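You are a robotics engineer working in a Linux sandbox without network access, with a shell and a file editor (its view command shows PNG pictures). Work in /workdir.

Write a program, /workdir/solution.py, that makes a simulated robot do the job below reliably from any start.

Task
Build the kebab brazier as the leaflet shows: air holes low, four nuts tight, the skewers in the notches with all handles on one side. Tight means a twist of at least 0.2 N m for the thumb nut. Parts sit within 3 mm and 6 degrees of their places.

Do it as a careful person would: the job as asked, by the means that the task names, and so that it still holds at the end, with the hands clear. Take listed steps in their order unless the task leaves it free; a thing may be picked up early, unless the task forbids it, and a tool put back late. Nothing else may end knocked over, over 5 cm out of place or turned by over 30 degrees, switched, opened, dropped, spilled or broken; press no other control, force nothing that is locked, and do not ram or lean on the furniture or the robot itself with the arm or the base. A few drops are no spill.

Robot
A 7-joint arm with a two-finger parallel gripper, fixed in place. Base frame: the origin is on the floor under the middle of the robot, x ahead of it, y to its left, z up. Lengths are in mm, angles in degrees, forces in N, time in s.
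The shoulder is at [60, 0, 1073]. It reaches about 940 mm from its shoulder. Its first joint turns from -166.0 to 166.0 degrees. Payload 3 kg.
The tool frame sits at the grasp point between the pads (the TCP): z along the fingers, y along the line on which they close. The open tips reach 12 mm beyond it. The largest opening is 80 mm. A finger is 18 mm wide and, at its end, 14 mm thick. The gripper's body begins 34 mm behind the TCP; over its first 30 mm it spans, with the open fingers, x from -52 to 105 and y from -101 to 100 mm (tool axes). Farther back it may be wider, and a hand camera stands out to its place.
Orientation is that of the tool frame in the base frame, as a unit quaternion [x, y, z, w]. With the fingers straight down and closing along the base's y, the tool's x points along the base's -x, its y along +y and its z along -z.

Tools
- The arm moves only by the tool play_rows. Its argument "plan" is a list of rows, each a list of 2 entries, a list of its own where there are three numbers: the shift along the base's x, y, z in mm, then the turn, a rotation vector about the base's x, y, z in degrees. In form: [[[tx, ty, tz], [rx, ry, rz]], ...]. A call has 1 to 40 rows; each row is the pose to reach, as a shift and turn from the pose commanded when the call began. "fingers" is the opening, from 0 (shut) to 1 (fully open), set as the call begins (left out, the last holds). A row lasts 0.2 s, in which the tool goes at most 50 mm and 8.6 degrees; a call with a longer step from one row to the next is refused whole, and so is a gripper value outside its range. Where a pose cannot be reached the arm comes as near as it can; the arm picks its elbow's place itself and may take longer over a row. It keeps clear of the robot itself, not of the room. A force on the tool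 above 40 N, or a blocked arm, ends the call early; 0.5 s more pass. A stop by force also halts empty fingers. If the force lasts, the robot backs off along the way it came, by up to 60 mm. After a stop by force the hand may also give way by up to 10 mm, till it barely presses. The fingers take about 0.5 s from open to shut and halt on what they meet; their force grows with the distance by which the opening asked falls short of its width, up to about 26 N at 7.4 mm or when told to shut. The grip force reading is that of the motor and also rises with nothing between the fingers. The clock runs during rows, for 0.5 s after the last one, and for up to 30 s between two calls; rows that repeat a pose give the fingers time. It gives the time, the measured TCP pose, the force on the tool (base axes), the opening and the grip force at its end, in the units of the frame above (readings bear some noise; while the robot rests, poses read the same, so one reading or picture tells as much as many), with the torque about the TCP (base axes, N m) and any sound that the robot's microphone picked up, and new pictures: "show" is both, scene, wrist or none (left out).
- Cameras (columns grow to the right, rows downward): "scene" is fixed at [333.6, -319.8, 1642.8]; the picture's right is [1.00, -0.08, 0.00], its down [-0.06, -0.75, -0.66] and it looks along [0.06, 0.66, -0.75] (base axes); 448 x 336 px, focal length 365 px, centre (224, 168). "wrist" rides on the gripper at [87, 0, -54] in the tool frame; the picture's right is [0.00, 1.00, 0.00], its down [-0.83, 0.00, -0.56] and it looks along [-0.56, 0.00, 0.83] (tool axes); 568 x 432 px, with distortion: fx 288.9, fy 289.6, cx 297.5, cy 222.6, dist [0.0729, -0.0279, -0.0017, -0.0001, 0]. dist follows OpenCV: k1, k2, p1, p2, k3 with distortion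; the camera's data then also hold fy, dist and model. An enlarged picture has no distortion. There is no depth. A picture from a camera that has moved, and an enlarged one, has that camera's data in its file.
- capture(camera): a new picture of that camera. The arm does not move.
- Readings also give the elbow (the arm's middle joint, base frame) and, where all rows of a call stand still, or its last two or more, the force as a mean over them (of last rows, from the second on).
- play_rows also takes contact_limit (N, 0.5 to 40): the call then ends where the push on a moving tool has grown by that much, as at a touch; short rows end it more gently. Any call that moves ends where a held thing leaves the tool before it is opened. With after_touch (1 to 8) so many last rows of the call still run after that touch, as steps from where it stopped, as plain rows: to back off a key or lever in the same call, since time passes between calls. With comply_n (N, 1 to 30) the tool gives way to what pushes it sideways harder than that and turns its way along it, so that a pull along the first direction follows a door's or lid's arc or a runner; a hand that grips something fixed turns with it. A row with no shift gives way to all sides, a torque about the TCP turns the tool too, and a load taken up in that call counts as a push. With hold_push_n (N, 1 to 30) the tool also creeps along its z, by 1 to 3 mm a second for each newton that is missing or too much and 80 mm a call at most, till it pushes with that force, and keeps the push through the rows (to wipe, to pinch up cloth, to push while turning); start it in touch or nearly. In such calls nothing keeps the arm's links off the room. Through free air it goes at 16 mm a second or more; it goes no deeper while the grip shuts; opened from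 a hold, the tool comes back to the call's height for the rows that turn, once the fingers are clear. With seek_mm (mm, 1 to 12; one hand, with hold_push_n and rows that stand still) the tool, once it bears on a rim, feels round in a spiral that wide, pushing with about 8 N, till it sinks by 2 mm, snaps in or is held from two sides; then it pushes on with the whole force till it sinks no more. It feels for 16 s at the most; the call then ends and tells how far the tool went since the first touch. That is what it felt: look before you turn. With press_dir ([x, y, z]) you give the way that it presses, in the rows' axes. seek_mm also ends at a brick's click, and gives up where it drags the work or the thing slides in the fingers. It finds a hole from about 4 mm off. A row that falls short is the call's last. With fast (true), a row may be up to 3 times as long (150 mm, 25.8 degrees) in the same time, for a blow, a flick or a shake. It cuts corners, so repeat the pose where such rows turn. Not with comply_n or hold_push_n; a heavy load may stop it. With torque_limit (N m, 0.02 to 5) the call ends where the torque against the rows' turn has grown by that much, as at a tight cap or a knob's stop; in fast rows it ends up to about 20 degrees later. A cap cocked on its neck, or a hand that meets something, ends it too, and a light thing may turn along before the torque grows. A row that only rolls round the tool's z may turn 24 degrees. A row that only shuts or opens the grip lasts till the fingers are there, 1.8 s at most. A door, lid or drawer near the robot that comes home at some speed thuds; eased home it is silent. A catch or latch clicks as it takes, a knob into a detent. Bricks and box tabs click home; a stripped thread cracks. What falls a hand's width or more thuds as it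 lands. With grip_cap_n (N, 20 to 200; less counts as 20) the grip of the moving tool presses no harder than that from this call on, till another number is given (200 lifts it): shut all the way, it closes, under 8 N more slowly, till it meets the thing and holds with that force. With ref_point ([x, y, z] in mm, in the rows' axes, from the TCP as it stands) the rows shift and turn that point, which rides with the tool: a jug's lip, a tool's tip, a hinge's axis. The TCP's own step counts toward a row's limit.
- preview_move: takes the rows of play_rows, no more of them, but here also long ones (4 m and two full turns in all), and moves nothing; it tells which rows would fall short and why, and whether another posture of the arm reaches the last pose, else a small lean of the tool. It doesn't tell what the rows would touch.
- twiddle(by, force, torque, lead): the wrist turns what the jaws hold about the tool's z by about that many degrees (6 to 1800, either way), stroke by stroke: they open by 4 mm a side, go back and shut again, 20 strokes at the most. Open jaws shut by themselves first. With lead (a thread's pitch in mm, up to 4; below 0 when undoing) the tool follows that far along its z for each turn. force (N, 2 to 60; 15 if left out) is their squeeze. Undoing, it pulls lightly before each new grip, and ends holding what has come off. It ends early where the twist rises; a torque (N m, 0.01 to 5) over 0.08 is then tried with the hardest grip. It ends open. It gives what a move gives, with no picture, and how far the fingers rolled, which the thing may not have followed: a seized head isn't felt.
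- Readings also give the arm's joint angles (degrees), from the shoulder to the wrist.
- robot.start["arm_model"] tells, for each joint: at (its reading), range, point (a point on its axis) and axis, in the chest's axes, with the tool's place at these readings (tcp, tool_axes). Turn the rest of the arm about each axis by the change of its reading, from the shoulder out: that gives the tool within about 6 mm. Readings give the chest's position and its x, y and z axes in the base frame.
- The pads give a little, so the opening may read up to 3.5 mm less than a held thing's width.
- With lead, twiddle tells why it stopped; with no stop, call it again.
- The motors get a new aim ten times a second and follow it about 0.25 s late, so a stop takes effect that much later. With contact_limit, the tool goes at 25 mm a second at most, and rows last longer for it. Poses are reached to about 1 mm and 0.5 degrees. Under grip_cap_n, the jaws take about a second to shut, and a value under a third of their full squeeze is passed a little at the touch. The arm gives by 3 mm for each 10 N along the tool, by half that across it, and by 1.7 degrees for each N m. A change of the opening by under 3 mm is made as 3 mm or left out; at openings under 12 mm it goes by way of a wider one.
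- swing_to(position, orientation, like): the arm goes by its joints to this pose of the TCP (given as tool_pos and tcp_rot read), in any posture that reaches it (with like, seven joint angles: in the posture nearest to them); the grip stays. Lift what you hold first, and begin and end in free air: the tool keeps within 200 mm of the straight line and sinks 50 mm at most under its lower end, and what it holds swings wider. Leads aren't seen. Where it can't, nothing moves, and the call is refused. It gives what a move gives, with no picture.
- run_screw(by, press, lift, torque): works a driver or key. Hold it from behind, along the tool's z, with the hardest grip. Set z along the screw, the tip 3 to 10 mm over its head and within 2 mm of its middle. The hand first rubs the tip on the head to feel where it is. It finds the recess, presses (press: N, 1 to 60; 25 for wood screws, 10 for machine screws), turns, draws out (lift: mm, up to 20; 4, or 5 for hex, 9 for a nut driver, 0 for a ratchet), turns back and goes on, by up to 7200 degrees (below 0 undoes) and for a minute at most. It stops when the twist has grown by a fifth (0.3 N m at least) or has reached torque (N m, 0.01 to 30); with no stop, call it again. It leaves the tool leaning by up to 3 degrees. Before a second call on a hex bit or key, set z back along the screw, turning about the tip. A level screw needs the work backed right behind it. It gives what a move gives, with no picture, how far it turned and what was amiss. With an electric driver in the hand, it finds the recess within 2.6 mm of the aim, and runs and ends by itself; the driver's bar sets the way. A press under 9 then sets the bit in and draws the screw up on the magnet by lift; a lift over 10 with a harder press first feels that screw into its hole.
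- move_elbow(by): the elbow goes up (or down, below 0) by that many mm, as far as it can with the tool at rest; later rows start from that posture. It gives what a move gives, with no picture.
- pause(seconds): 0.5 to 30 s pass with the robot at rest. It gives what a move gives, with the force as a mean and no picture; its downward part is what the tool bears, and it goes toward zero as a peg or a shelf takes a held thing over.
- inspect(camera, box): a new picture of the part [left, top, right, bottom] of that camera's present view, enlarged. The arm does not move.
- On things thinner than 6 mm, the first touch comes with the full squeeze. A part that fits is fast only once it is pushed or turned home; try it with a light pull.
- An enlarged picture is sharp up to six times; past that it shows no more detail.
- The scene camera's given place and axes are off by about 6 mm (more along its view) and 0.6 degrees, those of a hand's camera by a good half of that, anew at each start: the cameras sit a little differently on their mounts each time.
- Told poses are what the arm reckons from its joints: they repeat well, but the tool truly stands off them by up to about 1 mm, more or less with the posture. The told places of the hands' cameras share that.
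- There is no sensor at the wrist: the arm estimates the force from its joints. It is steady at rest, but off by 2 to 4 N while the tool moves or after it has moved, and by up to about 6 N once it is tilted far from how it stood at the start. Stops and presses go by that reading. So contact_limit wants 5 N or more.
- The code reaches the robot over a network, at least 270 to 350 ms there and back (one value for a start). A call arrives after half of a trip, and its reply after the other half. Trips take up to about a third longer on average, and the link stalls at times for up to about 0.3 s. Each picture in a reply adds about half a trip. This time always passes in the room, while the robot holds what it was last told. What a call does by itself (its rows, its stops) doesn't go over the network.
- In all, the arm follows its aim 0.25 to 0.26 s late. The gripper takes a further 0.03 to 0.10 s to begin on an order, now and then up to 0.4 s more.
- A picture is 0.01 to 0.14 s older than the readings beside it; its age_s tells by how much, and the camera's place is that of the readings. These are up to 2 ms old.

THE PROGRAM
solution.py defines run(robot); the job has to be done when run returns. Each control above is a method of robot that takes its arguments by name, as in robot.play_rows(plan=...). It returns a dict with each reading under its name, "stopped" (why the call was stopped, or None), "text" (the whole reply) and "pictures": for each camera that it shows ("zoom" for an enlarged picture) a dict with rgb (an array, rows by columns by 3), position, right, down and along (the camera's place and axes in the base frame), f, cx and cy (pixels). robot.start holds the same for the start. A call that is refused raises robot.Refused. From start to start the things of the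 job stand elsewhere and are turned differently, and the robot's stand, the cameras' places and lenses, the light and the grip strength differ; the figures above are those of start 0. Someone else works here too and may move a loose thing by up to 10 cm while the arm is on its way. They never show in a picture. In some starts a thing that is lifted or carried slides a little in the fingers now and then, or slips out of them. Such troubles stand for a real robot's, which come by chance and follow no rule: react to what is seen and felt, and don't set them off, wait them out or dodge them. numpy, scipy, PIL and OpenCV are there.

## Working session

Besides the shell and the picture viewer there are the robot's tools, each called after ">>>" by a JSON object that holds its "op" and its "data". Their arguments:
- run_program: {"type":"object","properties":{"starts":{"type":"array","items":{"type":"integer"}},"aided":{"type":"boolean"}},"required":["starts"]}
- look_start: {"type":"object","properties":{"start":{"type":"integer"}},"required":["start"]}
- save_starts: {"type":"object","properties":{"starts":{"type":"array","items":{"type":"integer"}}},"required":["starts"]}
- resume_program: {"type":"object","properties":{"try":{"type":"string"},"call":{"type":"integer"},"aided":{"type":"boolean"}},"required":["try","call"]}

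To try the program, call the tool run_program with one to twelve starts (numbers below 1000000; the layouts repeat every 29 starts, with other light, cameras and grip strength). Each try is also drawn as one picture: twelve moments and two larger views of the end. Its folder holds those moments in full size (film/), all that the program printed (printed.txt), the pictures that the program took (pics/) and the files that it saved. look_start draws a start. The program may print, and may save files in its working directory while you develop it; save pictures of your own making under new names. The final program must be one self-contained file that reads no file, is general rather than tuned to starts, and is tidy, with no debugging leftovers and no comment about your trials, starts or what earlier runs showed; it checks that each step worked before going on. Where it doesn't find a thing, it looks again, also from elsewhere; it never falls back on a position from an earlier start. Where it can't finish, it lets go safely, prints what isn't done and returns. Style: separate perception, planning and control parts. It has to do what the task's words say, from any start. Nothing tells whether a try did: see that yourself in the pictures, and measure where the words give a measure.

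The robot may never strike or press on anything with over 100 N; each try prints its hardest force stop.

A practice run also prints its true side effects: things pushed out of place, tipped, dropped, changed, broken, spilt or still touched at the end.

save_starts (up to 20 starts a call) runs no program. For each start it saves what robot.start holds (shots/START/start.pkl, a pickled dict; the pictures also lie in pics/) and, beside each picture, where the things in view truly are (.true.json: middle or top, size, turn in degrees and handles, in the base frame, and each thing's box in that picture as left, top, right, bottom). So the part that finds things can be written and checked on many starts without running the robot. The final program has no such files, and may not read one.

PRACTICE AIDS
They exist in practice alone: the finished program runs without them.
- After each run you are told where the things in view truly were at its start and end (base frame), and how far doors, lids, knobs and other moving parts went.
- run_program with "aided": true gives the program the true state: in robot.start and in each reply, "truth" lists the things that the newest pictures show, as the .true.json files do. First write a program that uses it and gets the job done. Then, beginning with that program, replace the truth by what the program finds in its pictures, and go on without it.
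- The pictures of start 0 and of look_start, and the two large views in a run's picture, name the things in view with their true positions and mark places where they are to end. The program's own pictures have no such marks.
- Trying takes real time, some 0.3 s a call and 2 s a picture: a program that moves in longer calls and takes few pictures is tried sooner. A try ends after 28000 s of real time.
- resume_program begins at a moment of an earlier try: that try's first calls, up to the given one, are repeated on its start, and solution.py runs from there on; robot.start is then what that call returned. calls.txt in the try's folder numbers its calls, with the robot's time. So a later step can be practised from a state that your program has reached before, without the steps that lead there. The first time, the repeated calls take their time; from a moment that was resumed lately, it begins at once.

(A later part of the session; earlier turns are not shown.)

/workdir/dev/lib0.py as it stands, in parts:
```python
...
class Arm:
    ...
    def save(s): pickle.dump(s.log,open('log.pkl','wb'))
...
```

>>> {"op": "run_program", "data": {"starts": [261,262,263,264,265,266,267,268,269,270]}}

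```text
start 261: the program ran to its end; ended at 1538 s after 555 calls; force stops 0; side effects: none; picture: runs/063_start261/film.png
truly, at the start (base frame, mm): corner post middle [287.0, 336.0, 771.0], turned -158.0 degrees; corner post middle [423.0, 654.0, 771.0], turned -127.0 degrees; corner post middle [183.0, 349.0, 771.0], turned -143.0 degrees; corner post middle [464.0, 529.0, 771.0], turned 22.0 degrees; long plate middle [212.0, 778.0, 775.0], turned -50.0 degrees; short plate middle [139.0, 800.0, 775.0], turned -50.0 degrees; notched rail middle [4.0, 521.0, 749.0], turned -48.0 degrees; long plate middle [244.0, 805.0, 775.0], turned -50.0 degrees; short plate middle [222.0, 702.0, 775.0], turned -50.0 degrees; notched rail middle [51.0, 549.0, 749.0], turned -47.0 degrees; coal grate middle [103.0, 623.0, 766.0], turned -36.0 degrees; short skewer middle [498.0, 275.0, 764.0], turned -46.0 degrees; short skewer middle [696.0, 111.0, 746.0], turned -28.0 degrees; short skewer middle [592.0, 257.0, 764.0], turned -47.0 degrees; short skewer middle [623.0, 225.0, 764.0], turned -47.0 degrees; short skewer middle [653.0, 193.0, 764.0], turned -47.0 degrees
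truly, at the end (base frame, mm): corner post middle [423.0, 330.0, 789.0], turned -135.0 degrees; corner post middle [336.0, 571.0, 789.0], turned 135.0 degrees; corner post middle [259.0, 493.0, 789.0], turned -135.0 degrees; corner post middle [499.0, 408.0, 789.0], turned 45.0 degrees; long plate middle [341.0, 412.0, 788.0], turned -45.0 degrees; short plate middle [298.0, 533.0, 788.0], turned 45.0 degrees; notched rail middle [341.0, 412.0, 829.0], turned -45.0 degrees; long plate middle [418.0, 489.0, 788.0], turned -45.0 degrees; short plate middle [461.0, 370.0, 788.0], turned -135.0 degrees; notched rail middle [418.0, 489.0, 829.0], turned -45.0 degrees; coal grate middle [379.0, 450.0, 784.0], turned -45.0 degrees; short skewer middle [309.0, 489.0, 829.0], turned -45.0 degrees; short skewer middle [417.0, 382.0, 829.0], turned -45.0 degrees; short skewer middle [336.0, 462.0, 829.0], turned -45.0 degrees; short skewer middle [363.0, 435.0, 829.0], turned -45.0 degrees; short skewer middle [390.0, 408.0, 829.0], turned -45.0 degrees

start 262: the program ran to its end; ended at 1650 s after 597 calls; force stops 0; side effects: none; picture: runs/063_start262/film.png
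truly, at the start (base frame, mm): corner post middle [561.0, 616.0, 771.0], turned -60.0 degrees; corner post middle [580.0, 106.0, 771.0], turned 66.0 degrees; corner post middle [512.0, 313.0, 771.0], turned -76.0 degrees; corner post middle [300.0, 449.0, 771.0], turned 48.0 degrees; long plate middle [393.0, 706.0, 775.0], turned -37.0 degrees; short plate middle [317.0, 710.0, 775.0], turned -37.0 degrees; notched rail middle [166.0, 485.0, 749.0], turned -47.0 degrees; long plate middle [418.0, 739.0, 775.0], turned -37.0 degrees; short plate middle [420.0, 634.0, 775.0], turned -37.0 degrees; notched rail middle [165.0, 557.0, 749.0], turned -46.0 degrees; coal grate middle [279.0, 588.0, 766.0], turned -52.0 degrees; short skewer middle [701.0, 279.0, 766.0], turned -37.0 degrees; short skewer middle [772.0, 278.0, 764.0], turned -36.0 degrees; short skewer middle [808.0, 252.0, 764.0], turned -36.0 degrees; short skewer middle [887.0, 102.0, 746.0], turned -56.0 degrees; short skewer middle [879.0, 201.0, 764.0], turned -36.0 degrees
truly, at the end (base frame, mm): corner post middle [515.0, 536.0, 789.0], turned 133.0 degrees; corner post middle [600.0, 296.0, 789.0], turned 45.0 degrees; corner post middle [678.0, 374.0, 789.0], turned -135.0 degrees; corner post middle [437.0, 459.0, 789.0], turned -45.0 degrees; long plate middle [518.0, 378.0, 788.0], turned -45.0 degrees; short plate middle [476.0, 498.0, 788.0], turned -135.0 degrees; notched rail middle [596.0, 455.0, 829.0], turned -45.0 degrees; long plate middle [595.0, 455.0, 788.0], turned -45.0 degrees; short plate middle [639.0, 335.0, 788.0], turned -135.0 degrees; notched rail middle [518.0, 378.0, 829.0], turned -45.0 degrees; coal grate middle [557.0, 416.0, 784.0], turned -45.0 degrees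; short skewer middle [539.0, 400.0, 829.0], turned -135.0 degrees; short skewer middle [487.0, 454.0, 829.0], turned -45.0 degrees; short skewer middle [514.0, 426.0, 829.0], turned -45.0 degrees; short skewer middle [593.0, 347.0, 829.0], turned -45.0 degrees; short skewer middle [567.0, 373.0, 829.0], turned -45.0 degrees

start 263: the program ran to its end; ended at 1630 s after 589 calls; force stops 0; side effects: none; picture: runs/063_start263/film.png
truly, at the start (base frame, mm): corner post middle [446.0, 274.0, 771.0], turned -31.0 degrees; corner post middle [420.0, 315.0, 771.0], turned 107.0 degrees; corner post middle [413.0, 217.0, 771.0], turned -41.0 degrees; corner post middle [339.0, 395.0, 771.0], turned 25.0 degrees; long plate middle [340.0, 664.0, 775.0], turned -43.0 degrees; short plate middle [264.0, 677.0, 775.0], turned -43.0 degrees; notched rail middle [129.0, 460.0, 749.0], turned -53.0 degrees; long plate middle [368.0, 694.0, 775.0], turned -43.0 degrees; short plate middle [357.0, 589.0, 775.0], turned -43.0 degrees; notched rail middle [177.0, 498.0, 749.0], turned -45.0 degrees; coal grate middle [276.0, 541.0, 766.0], turned -52.0 degrees; short skewer middle [793.0, -17.0, 746.0], turned 126.0 degrees; short skewer middle [671.0, 216.0, 746.0], turned -20.0 degrees; short skewer middle [793.0, 204.0, 764.0], turned -50.0 degrees; short skewer middle [821.0, 170.0, 764.0], turned -50.0 degrees; short skewer middle [849.0, 136.0, 764.0], turned -50.0 degrees
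truly, at the end (base frame, mm): corner post middle [478.0, 501.0, 789.0], turned 46.0 degrees; corner post middle [642.0, 338.0, 789.0], turned -135.0 degrees; corner post middle [564.0, 260.0, 789.0], turned 46.0 degrees; corner post middle [401.0, 422.0, 789.0], turned -135.0 degrees; long plate middle [483.0, 342.0, 788.0], turned -45.0 degrees; short plate middle [439.0, 462.0, 788.0], turned 45.0 degrees; notched rail middle [482.0, 340.0, 829.0], turned -45.0 degrees; long plate middle [560.0, 420.0, 788.0], turned -45.0 degrees; short plate middle [603.0, 300.0, 788.0], turned -135.0 degrees; notched rail middle [560.0, 420.0, 829.0], turned -45.0 degrees; coal grate middle [522.0, 381.0, 784.0], turned -45.0 degrees; short skewer middle [558.0, 310.0, 829.0], turned -44.0 degrees; short skewer middle [450.0, 417.0, 829.0], turned -44.0 degrees; short skewer middle [479.0, 391.0, 829.0], turned -45.0 degrees; short skewer middle [506.0, 365.0, 829.0], turned -45.0 degrees; short skewer middle [533.0, 338.0, 829.0], turned -45.0 degrees

start 264: the program ran to its end; ended at 1674 s after 578 calls; force stops 0; side effects: none; picture: runs/063_start264/film.png
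truly, at the start (base frame, mm): corner post middle [105.0, 503.0, 771.0], turned 134.0 degrees; corner post middle [385.0, 354.0, 771.0], turned 38.0 degrees; corner post middle [531.0, 156.0, 771.0], turned -106.0 degrees; corner post middle [393.0, 430.0, 771.0], turned 93.0 degrees; long plate middle [359.0, 748.0, 775.0], turned -53.0 degrees; short plate middle [287.0, 773.0, 775.0], turned -53.0 degrees; notched rail middle [123.0, 553.0, 749.0], turned -42.0 degrees; long plate middle [392.0, 774.0, 775.0], turned -53.0 degrees; short plate middle [364.0, 672.0, 775.0], turned -53.0 degrees; notched rail middle [222.0, 529.0, 749.0], turned -49.0 degrees; coal grate middle [300.0, 612.0, 766.0], turned 131.0 degrees; short skewer middle [792.0, 83.0, 746.0], turned 124.0 degrees; short skewer middle [613.0, 294.0, 746.0], turned -34.0 degrees; short skewer middle [770.0, 316.0, 764.0], turned -53.0 degrees; short skewer middle [756.0, 198.0, 764.0], turned -45.0 degrees; short skewer middle [787.0, 167.0, 764.0], turned -45.0 degrees
truly, at the end (base frame, mm): corner post middle [400.0, 493.0, 789.0], turned 45.0 degrees; corner post middle [478.0, 571.0, 789.0], turned 45.0 degrees; corner post middle [564.0, 331.0, 789.0], turned -136.0 degrees; corner post middle [641.0, 409.0, 789.0], turned 134.0 degrees; long plate middle [483.0, 412.0, 788.0], turned -45.0 degrees; short plate middle [439.0, 532.0, 788.0], turned 45.0 degrees; notched rail middle [482.0, 412.0, 829.0], turned -45.0 degrees; long plate middle [559.0, 490.0, 788.0], turned -45.0 degrees; short plate middle [602.0, 371.0, 788.0], turned -134.0 degrees; notched rail middle [559.0, 490.0, 829.0], turned -45.0 degrees; coal grate middle [521.0, 451.0, 784.0], turned 135.0 degrees;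 short skewer middle [556.0, 380.0, 829.0], turned -45.0 degrees; short skewer middle [449.0, 489.0, 829.0], turned -45.0 degrees; short skewer middle [476.0, 461.0, 829.0], turned -45.0 degrees; short skewer middle [505.0, 435.0, 829.0], turned -45.0 degrees; short skewer middle [531.0, 408.0, 829.0], turned -45.0 degrees

start 265: the program ran to its end; ended at 1598 s after 614 calls; force stops 0; side effects: none; picture: runs/063_start265/film.png
truly, at the start (base frame, mm): corner post middle [493.0, 163.0, 771.0], turned -16.0 degrees; corner post middle [317.0, 389.0, 771.0], turned 57.0 degrees; corner post middle [406.0, 327.0, 771.0], turned 2.0 degrees; corner post middle [545.0, 532.0, 771.0], turned -85.0 degrees; long plate middle [352.0, 668.0, 775.0], turned -60.0 degrees; short plate middle [284.0, 702.0, 775.0], turned -60.0 degrees; notched rail middle [110.0, 457.0, 749.0], turned 134.0 degrees; long plate middle [389.0, 688.0, 775.0], turned -60.0 degrees; short plate middle [348.0, 591.0, 775.0], turned -60.0 degrees; notched rail middle [158.0, 496.0, 749.0], turned -53.0 degrees; coal grate middle [205.0, 578.0, 766.0], turned 136.0 degrees; short skewer middle [682.0, 280.0, 764.0], turned -30.0 degrees; short skewer middle [720.0, 258.0, 764.0], turned -30.0 degrees; short skewer middle [812.0, 58.0, 746.0], turned -47.0 degrees; short skewer middle [733.0, 144.0, 760.0], turned -47.0 degrees; short skewer middle [834.0, 191.0, 764.0], turned -30.0 degrees
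truly, at the end (base frame, mm): corner post middle [565.0, 260.0, 789.0], turned -46.0 degrees; corner post middle [402.0, 423.0, 789.0], turned 46.0 degrees; corner post middle [642.0, 338.0, 789.0], turned 45.0 degrees; corner post middle [480.0, 501.0, 789.0], turned -45.0 degrees; long plate middle [484.0, 342.0, 788.0], turned -45.0 degrees; short plate middle [441.0, 463.0, 788.0], turned -135.0 degrees; notched rail middle [483.0, 341.0, 829.0], turned 135.0 degrees; long plate middle [561.0, 420.0, 788.0], turned -45.0 degrees; short plate middle [604.0, 300.0, 788.0], turned -135.0 degrees; notched rail middle [561.0, 419.0, 829.0], turned -45.0 degrees; coal grate middle [522.0, 381.0, 784.0], turned 135.0 degrees; short skewer middle [532.0, 339.0, 829.0], turned -45.0 degrees; short skewer middle [451.0, 418.0, 829.0], turned -45.0 degrees; short skewer middle [558.0, 311.0, 829.0], turned -45.0 degrees; short skewer middle [478.0, 391.0, 829.0], turned -45.0 degrees; short skewer middle [505.0, 364.0, 829.0], turned -45.0 degrees

start 266: the program ran to its end; ended at 1612 s after 597 calls; force stops 0; side effects: none; picture: runs/063_start266/film.png
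truly, at the start (base frame, mm): corner post middle [319.0, 316.0, 771.0], turned 151.0 degrees; corner post middle [497.0, 580.0, 771.0], turned 99.0 degrees; corner post middle [586.0, 288.0, 771.0], turned 129.0 degrees; corner post middle [592.0, 483.0, 771.0], turned -68.0 degrees; long plate middle [309.0, 712.0, 775.0], turned -59.0 degrees; short plate middle [240.0, 745.0, 775.0], turned -59.0 degrees; notched rail middle [90.0, 496.0, 749.0], turned -44.0 degrees; long plate middle [345.0, 733.0, 775.0], turned -59.0 degrees; short plate middle [306.0, 635.0, 775.0], turned -59.0 degrees; notched rail middle [177.0, 480.0, 749.0], turned -45.0 degrees; coal grate middle [191.0, 629.0, 766.0], turned -46.0 degrees; short skewer middle [664.0, 264.0, 764.0], turned -34.0 degrees; short skewer middle [513.0, 71.0, 746.0], turned -149.0 degrees; short skewer middle [738.0, 259.0, 764.0], turned 130.0 degrees; short skewer middle [773.0, 190.0, 764.0], turned -34.0 degrees; short skewer middle [855.0, 133.0, 746.0], turned 116.0 degrees
truly, at the end (base frame, mm): corner post middle [528.0, 295.0, 789.0], turned -135.0 degrees; corner post middle [443.0, 535.0, 789.0], turned 134.0 degrees; corner post middle [606.0, 373.0, 789.0], turned 135.0 degrees; corner post middle [366.0, 458.0, 789.0], turned -135.0 degrees; long plate middle [448.0, 377.0, 788.0], turned -45.0 degrees; short plate middle [404.0, 497.0, 788.0], turned 45.0 degrees; notched rail middle [447.0, 377.0, 829.0], turned -45.0 degrees; long plate middle [524.0, 454.0, 788.0], turned -45.0 degrees; short plate middle [568.0, 335.0, 788.0], turned -134.0 degrees; notched rail middle [525.0, 454.0, 829.0], turned -45.0 degrees; coal grate middle [486.0, 415.0, 784.0], turned -45.0 degrees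; short skewer middle [416.0, 453.0, 829.0], turned -45.0 degrees; short skewer middle [496.0, 373.0, 829.0], turned -45.0 degrees; short skewer middle [442.0, 426.0, 829.0], turned -45.0 degrees; short skewer middle [470.0, 400.0, 829.0], turned -45.0 degrees; short skewer middle [521.0, 344.0, 829.0], turned -45.0 degrees

start 267: the program ran to its end; ended at 1782 s after 629 calls; force stops 0; side effects: none; picture: runs/063_start267/film.png
truly, at the start (base frame, mm): corner post middle [582.0, 588.0, 771.0], turned 54.0 degrees; corner post middle [222.0, 389.0, 771.0], turned -36.0 degrees; corner post middle [641.0, 504.0, 771.0], turned -119.0 degrees; corner post middle [672.0, 453.0, 771.0], turned 128.0 degrees; long plate middle [414.0, 648.0, 775.0], turned -45.0 degrees; short plate middle [339.0, 664.0, 775.0], turned -45.0 degrees; notched rail middle [216.0, 449.0, 749.0], turned -45.0 degrees; long plate middle [443.0, 677.0, 775.0], turned -45.0 degrees; short plate middle [429.0, 573.0, 775.0], turned -45.0 degrees; notched rail middle [296.0, 432.0, 749.0], turned -47.0 degrees; coal grate middle [314.0, 550.0, 766.0], turned 130.0 degrees; short skewer middle [723.0, 198.0, 764.0], turned -42.0 degrees; short skewer middle [696.0, 241.0, 746.0], turned -40.0 degrees; short skewer middle [789.0, 140.0, 764.0], turned -42.0 degrees; short skewer middle [821.0, 111.0, 764.0], turned -42.0 degrees; short skewer middle [872.0, 12.0, 746.0], turned 144.0 degrees
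truly, at the end (base frame, mm): corner post middle [551.0, 500.0, 789.0], turned 45.0 degrees; corner post middle [472.0, 423.0, 789.0], turned 44.0 degrees; corner post middle [711.0, 334.0, 789.0], turned 134.0 degrees; corner post middle [632.0, 257.0, 789.0], turned -136.0 degrees; long plate middle [552.0, 341.0, 788.0], turned -46.0 degrees; short plate middle [512.0, 461.0, 788.0], turned 44.0 degrees; notched rail middle [552.0, 340.0, 829.0], turned -46.0 degrees; long plate middle [632.0, 418.0, 788.0], turned -46.0 degrees; short plate middle [672.0, 296.0, 788.0], turned -136.0 degrees; notched rail middle [631.0, 417.0, 829.0], turned -46.0 degrees; coal grate middle [591.0, 378.0, 784.0], turned 134.0 degrees; short skewer middle [521.0, 418.0, 829.0], turned -46.0 degrees; short skewer middle [601.0, 336.0, 829.0], turned -46.0 degrees; short skewer middle [548.0, 390.0, 829.0], turned -46.0 degrees; short skewer middle [575.0, 363.0, 829.0], turned -46.0 degrees; short skewer middle [628.0, 308.0, 829.0], turned -46.0 degrees

start 268: the program ran to its end; ended at 1620 s after 592 calls; force stops 0; side effects: none; picture: runs/063_start268/film.png
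truly, at the start (base frame, mm): corner post middle [122.0, 743.0, 771.0], turned -62.0 degrees; corner post middle [444.0, 221.0, 771.0], turned 30.0 degrees; corner post middle [409.0, 351.0, 771.0], turned -118.0 degrees; corner post middle [490.0, 254.0, 771.0], turned 102.0 degrees; long plate middle [371.0, 701.0, 775.0], turned -55.0 degrees; short plate middle [300.0, 729.0, 775.0], turned -55.0 degrees; notched rail middle [102.0, 535.0, 749.0], turned 138.0 degrees; long plate middle [405.0, 725.0, 775.0], turned -55.0 degrees; short plate middle [374.0, 624.0, 775.0], turned -55.0 degrees; notched rail middle [165.0, 565.0, 749.0], turned -49.0 degrees; coal grate middle [253.0, 611.0, 766.0], turned -42.0 degrees; short skewer middle [719.0, 311.0, 764.0], turned -52.0 degrees; short skewer middle [865.0, 128.0, 746.0], turned -41.0 degrees; short skewer middle [774.0, 243.0, 764.0], turned -52.0 degrees; short skewer middle [803.0, 308.0, 766.0], turned 127.0 degrees; short skewer middle [844.0, 221.0, 764.0], turned 122.0 degrees
truly, at the end (base frame, mm): corner post middle [564.0, 331.0, 789.0], turned -45.0 degrees; corner post middle [641.0, 409.0, 789.0], turned -45.0 degrees; corner post middle [479.0, 571.0, 789.0], turned -45.0 degrees; corner post middle [400.0, 493.0, 789.0], turned 45.0 degrees; long plate middle [482.0, 412.0, 788.0], turned -45.0 degrees; short plate middle [439.0, 532.0, 788.0], turned 45.0 degrees; notched rail middle [482.0, 412.0, 829.0], turned 135.0 degrees; long plate middle [560.0, 490.0, 788.0], turned -45.0 degrees; short plate middle [603.0, 371.0, 788.0], turned -135.0 degrees; notched rail middle [560.0, 490.0, 829.0], turned -45.0 degrees; coal grate middle [522.0, 451.0, 784.0], turned -45.0 degrees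; short skewer middle [479.0, 462.0, 829.0], turned -45.0 degrees; short skewer middle [504.0, 434.0, 829.0], turned -45.0 degrees; short skewer middle [452.0, 488.0, 829.0], turned -45.0 degrees; short skewer middle [530.0, 407.0, 829.0], turned -45.0 degrees; short skewer middle [557.0, 380.0, 829.0], turned -45.0 degrees

start 269: the program ran to its end; ended at 1612 s after 581 calls; force stops 0; side effects: none; picture: runs/063_start269/film.png
truly, at the start (base frame, mm): corner post middle [588.0, 608.0, 771.0], turned -98.0 degrees; corner post middle [412.0, 480.0, 771.0], turned 122.0 degrees; corner post middle [513.0, 343.0, 771.0], turned 117.0 degrees; corner post middle [679.0, 511.0, 771.0], turned 112.0 degrees; long plate middle [420.0, 691.0, 775.0], turned -43.0 degrees; short plate middle [345.0, 704.0, 775.0], turned -43.0 degrees; notched rail middle [180.0, 566.0, 749.0], turned -43.0 degrees; long plate middle [449.0, 721.0, 775.0], turned -43.0 degrees; short plate middle [438.0, 616.0, 775.0], turned -43.0 degrees; notched rail middle [258.0, 549.0, 749.0], turned -45.0 degrees; coal grate middle [315.0, 596.0, 766.0], turned -45.0 degrees; short skewer middle [746.0, 247.0, 764.0], turned -44.0 degrees; short skewer middle [778.0, 216.0, 764.0], turned -44.0 degrees; short skewer middle [612.0, 238.0, 746.0], turned -44.0 degrees; short skewer middle [827.0, 176.0, 764.0], turned -46.0 degrees; short skewer middle [872.0, 124.0, 764.0], turned -44.0 degrees
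truly, at the end (base frame, mm): corner post middle [550.0, 572.0, 789.0], turned -46.0 degrees; corner post middle [472.0, 494.0, 789.0], turned -46.0 degrees; corner post middle [635.0, 331.0, 789.0], turned 45.0 degrees; corner post middle [713.0, 409.0, 789.0], turned -45.0 degrees; long plate middle [554.0, 412.0, 788.0], turned -45.0 degrees; short plate middle [512.0, 533.0, 788.0], turned -135.0 degrees; notched rail middle [554.0, 412.0, 829.0], turned -45.0 degrees; long plate middle [631.0, 491.0, 788.0], turned -45.0 degrees; short plate middle [674.0, 371.0, 788.0], turned -135.0 degrees; notched rail middle [630.0, 491.0, 829.0], turned -45.0 degrees; coal grate middle [593.0, 452.0, 784.0], turned -45.0 degrees; short skewer middle [522.0, 489.0, 829.0], turned -45.0 degrees; short skewer middle [550.0, 462.0, 829.0], turned -45.0 degrees; short skewer middle [576.0, 436.0, 829.0], turned -44.0 degrees; short skewer middle [603.0, 409.0, 829.0], turned -45.0 degrees; short skewer middle [630.0, 382.0, 829.0], turned -45.0 degrees

start 270: the program ran to its end; ended at 2082 s after 759 calls; force stops 0; side effects: none; picture: runs/063_start270/film.png
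truly, at the start (base frame, mm): corner post middle [453.0, 311.0, 771.0], turned 141.0 degrees; corner post middle [604.0, 196.0, 771.0], turned -16.0 degrees; corner post middle [194.0, 417.0, 771.0], turned 29.0 degrees; corner post middle [454.0, 238.0, 771.0], turned 54.0 degrees; long plate middle [419.0, 681.0, 775.0], turned -37.0 degrees; short plate middle [342.0, 686.0, 775.0], turned -37.0 degrees; notched rail middle [220.0, 454.0, 749.0], turned -46.0 degrees; long plate middle [444.0, 715.0, 775.0], turned -37.0 degrees; short plate middle [445.0, 609.0, 775.0], turned -37.0 degrees; notched rail middle [243.0, 527.0, 749.0], turned -38.0 degrees; coal grate middle [321.0, 583.0, 766.0], turned -47.0 degrees; short skewer middle [739.0, 236.0, 764.0], turned -44.0 degrees; short skewer middle [770.0, 206.0, 764.0], turned -44.0 degrees; short skewer middle [802.0, 175.0, 764.0], turned -44.0 degrees; short skewer middle [834.0, 144.0, 764.0], turned -44.0 degrees; short skewer middle [909.0, 83.0, 746.0], turned 139.0 degrees
truly, at the end (base frame, mm): corner post middle [550.0, 500.0, 789.0], turned -135.0 degrees; corner post middle [712.0, 336.0, 789.0], turned 45.0 degrees; corner post middle [472.0, 422.0, 789.0], turned -135.0 degrees; corner post middle [633.0, 258.0, 789.0], turned 135.0 degrees; long plate middle [553.0, 340.0, 788.0], turned -46.0 degrees; short plate middle [511.0, 462.0, 788.0], turned -135.0 degrees; notched rail middle [553.0, 340.0, 829.0], turned -45.0 degrees; long plate middle [631.0, 417.0, 788.0], turned -45.0 degrees; short plate middle [674.0, 297.0, 788.0], turned -135.0 degrees; notched rail middle [630.0, 418.0, 829.0], turned -45.0 degrees; coal grate middle [592.0, 378.0, 784.0], turned -45.0 degrees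; short skewer middle [601.0, 335.0, 829.0], turned -45.0 degrees; short skewer middle [521.0, 416.0, 829.0], turned -45.0 degrees; short skewer middle [549.0, 390.0, 829.0], turned -45.0 degrees; short skewer middle [576.0, 363.0, 829.0], turned -45.0 degrees; short skewer middle [629.0, 311.0, 829.0], turned -45.0 degrees
```

```bash
cd /workdir; wc -c runs/063*/printed.txt; ls runs/063_start262 runs/063_start262/film; python3 - <<'E'
from PIL import Image
import glob
ims=[]
for s in range(261,271):
    F=sorted(glob.glob(f'/workdir/runs/063_start{s}/pics/*_wrist.png'),key=lambda g:int(g.split('/')[-1].split('_')[0]))
    ims.append(Image.open(F[-2]).convert('RGB').resize((454,346)))
W=Image.new('RGB',(454*4,346*3))
for i,im in enumerate(ims): W.paste(im,(454*(i%4),346*(i//4)))
W.save('/workdir/tmp/a.png')
E
```

```text
0 runs/063_start261/printed.txt
0 runs/063_start262/printed.txt
0 runs/063_start263/printed.txt
0 runs/063_start264/printed.txt
0 runs/063_start265/printed.txt
0 runs/063_start266/printed.txt
0 runs/063_start267/printed.txt
0 runs/063_start268/printed.txt
0 runs/063_start269/printed.txt
0 runs/063_start270/printed.txt
0 total
runs/063_start262:
calls.txt
film
film.png
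pics
printed.txt
solution.py

runs/063_start262/film:
00_0s.png
01_37s.png
02_93s.png
03_157s.png
04_229s.png
05_322s.png
06_447s.png
07_613s.png
08_973s.png
09_1232s.png
10_1468s.png
11_1650s.png
```

View /workdir/tmp/a.png

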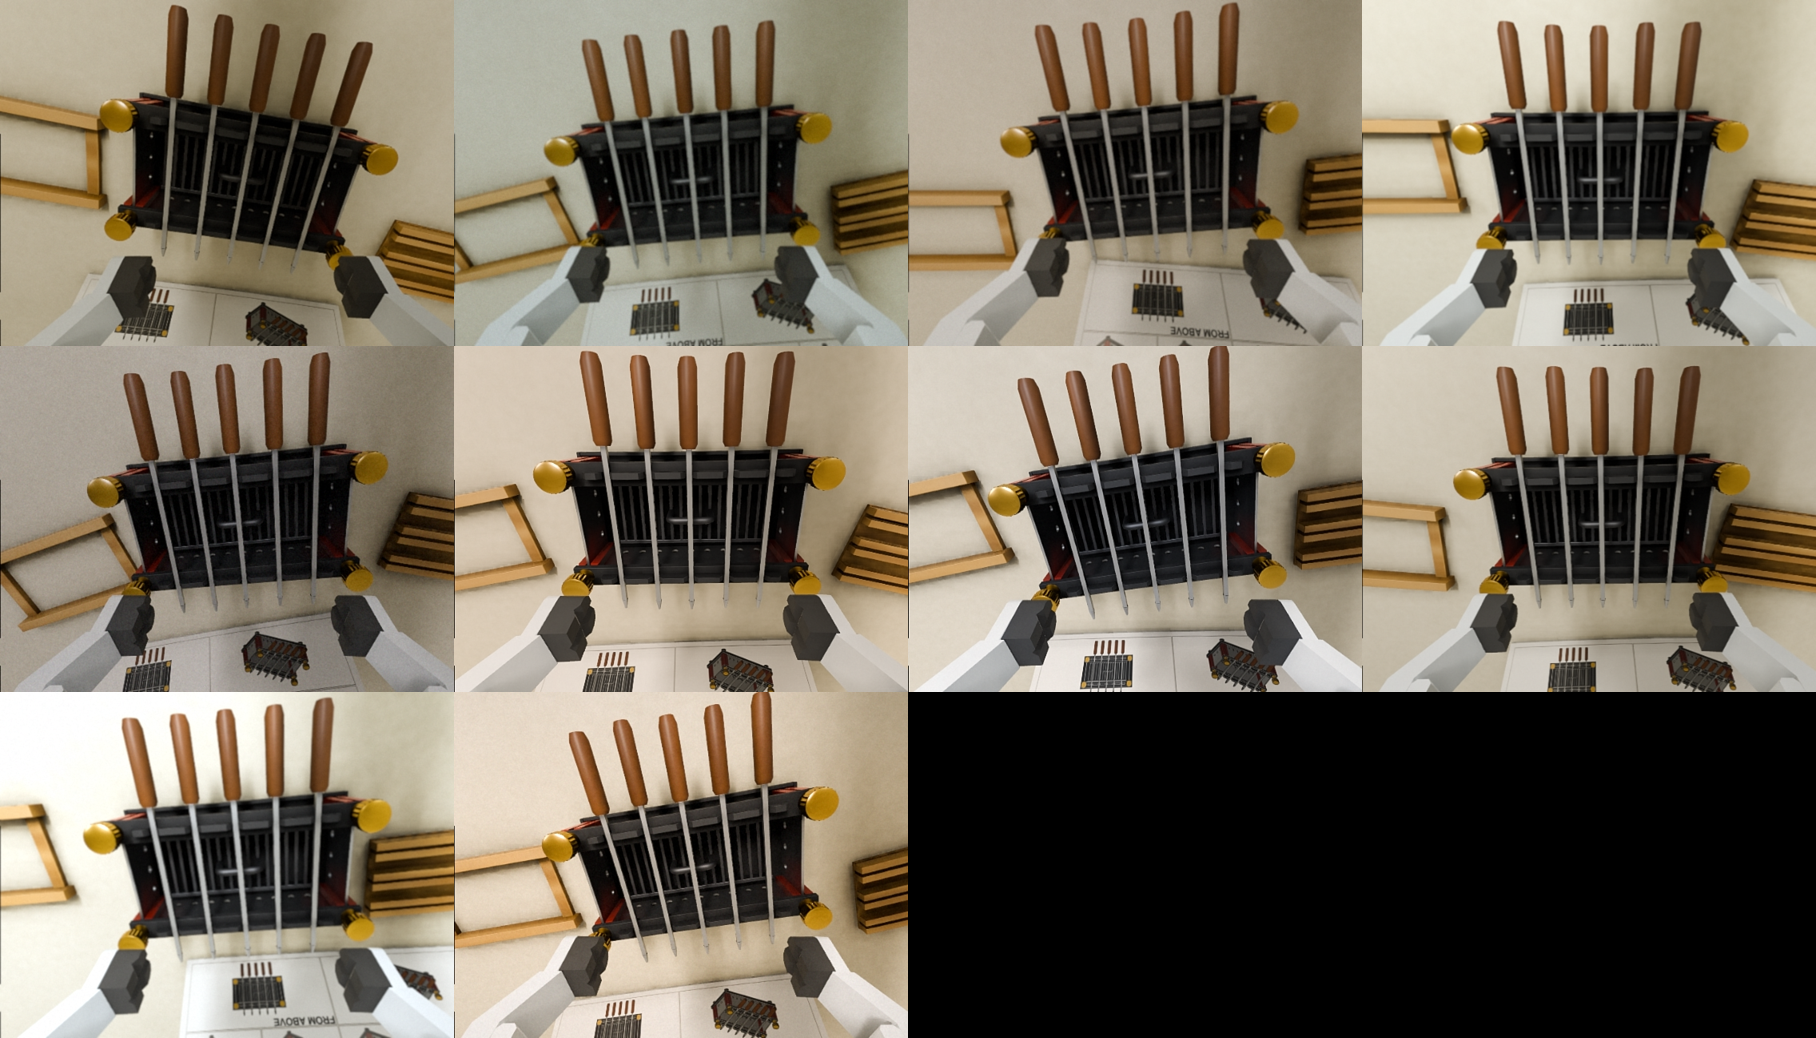

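View /workdir/runs/063_start262/film.png

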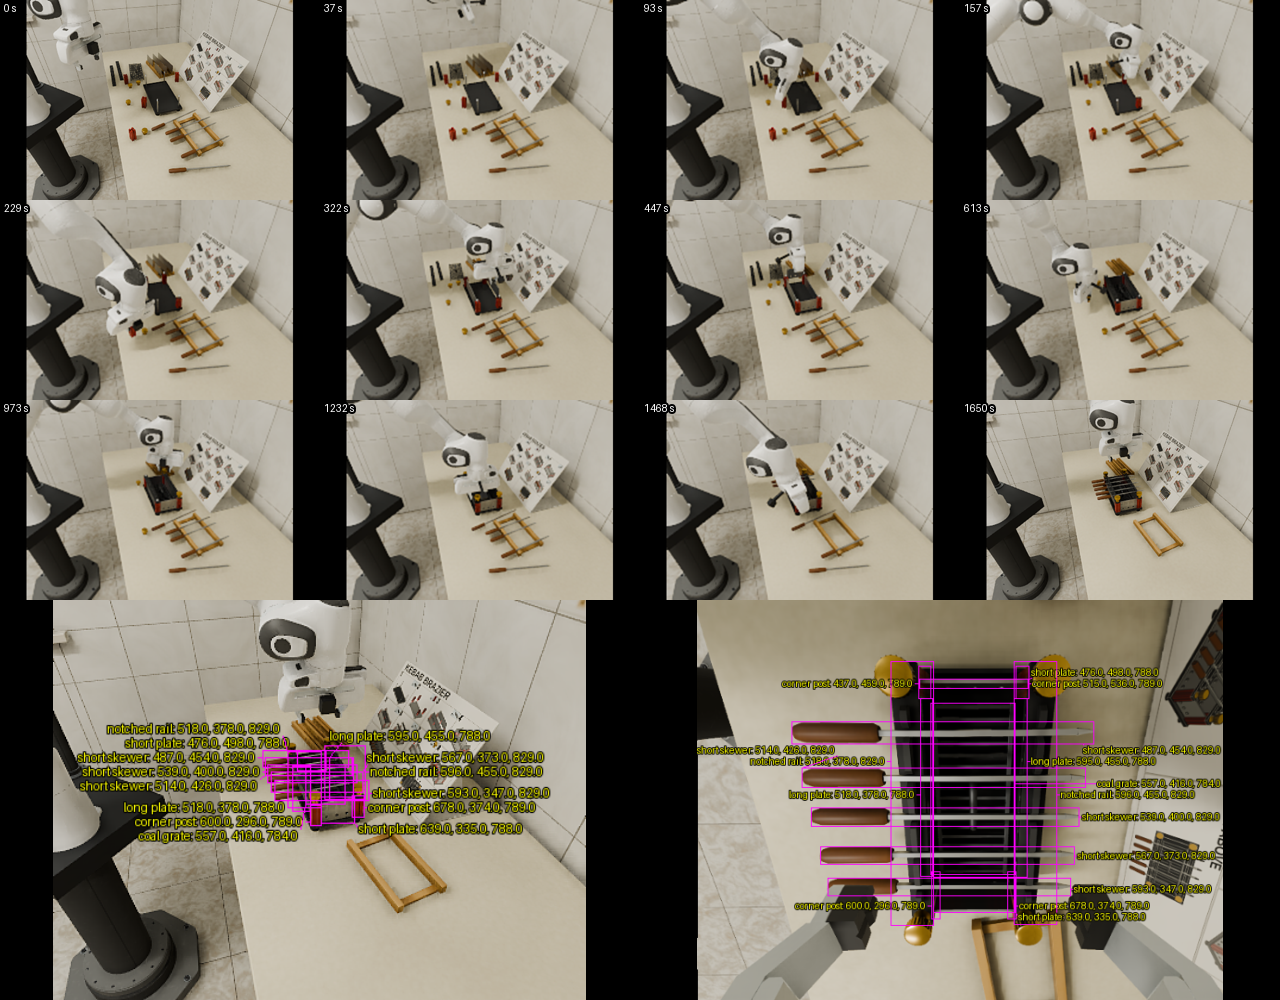

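```bash
cd /workdir; cmp solution.py tmp/solution_final3.py && echo same
```

```text
same
```

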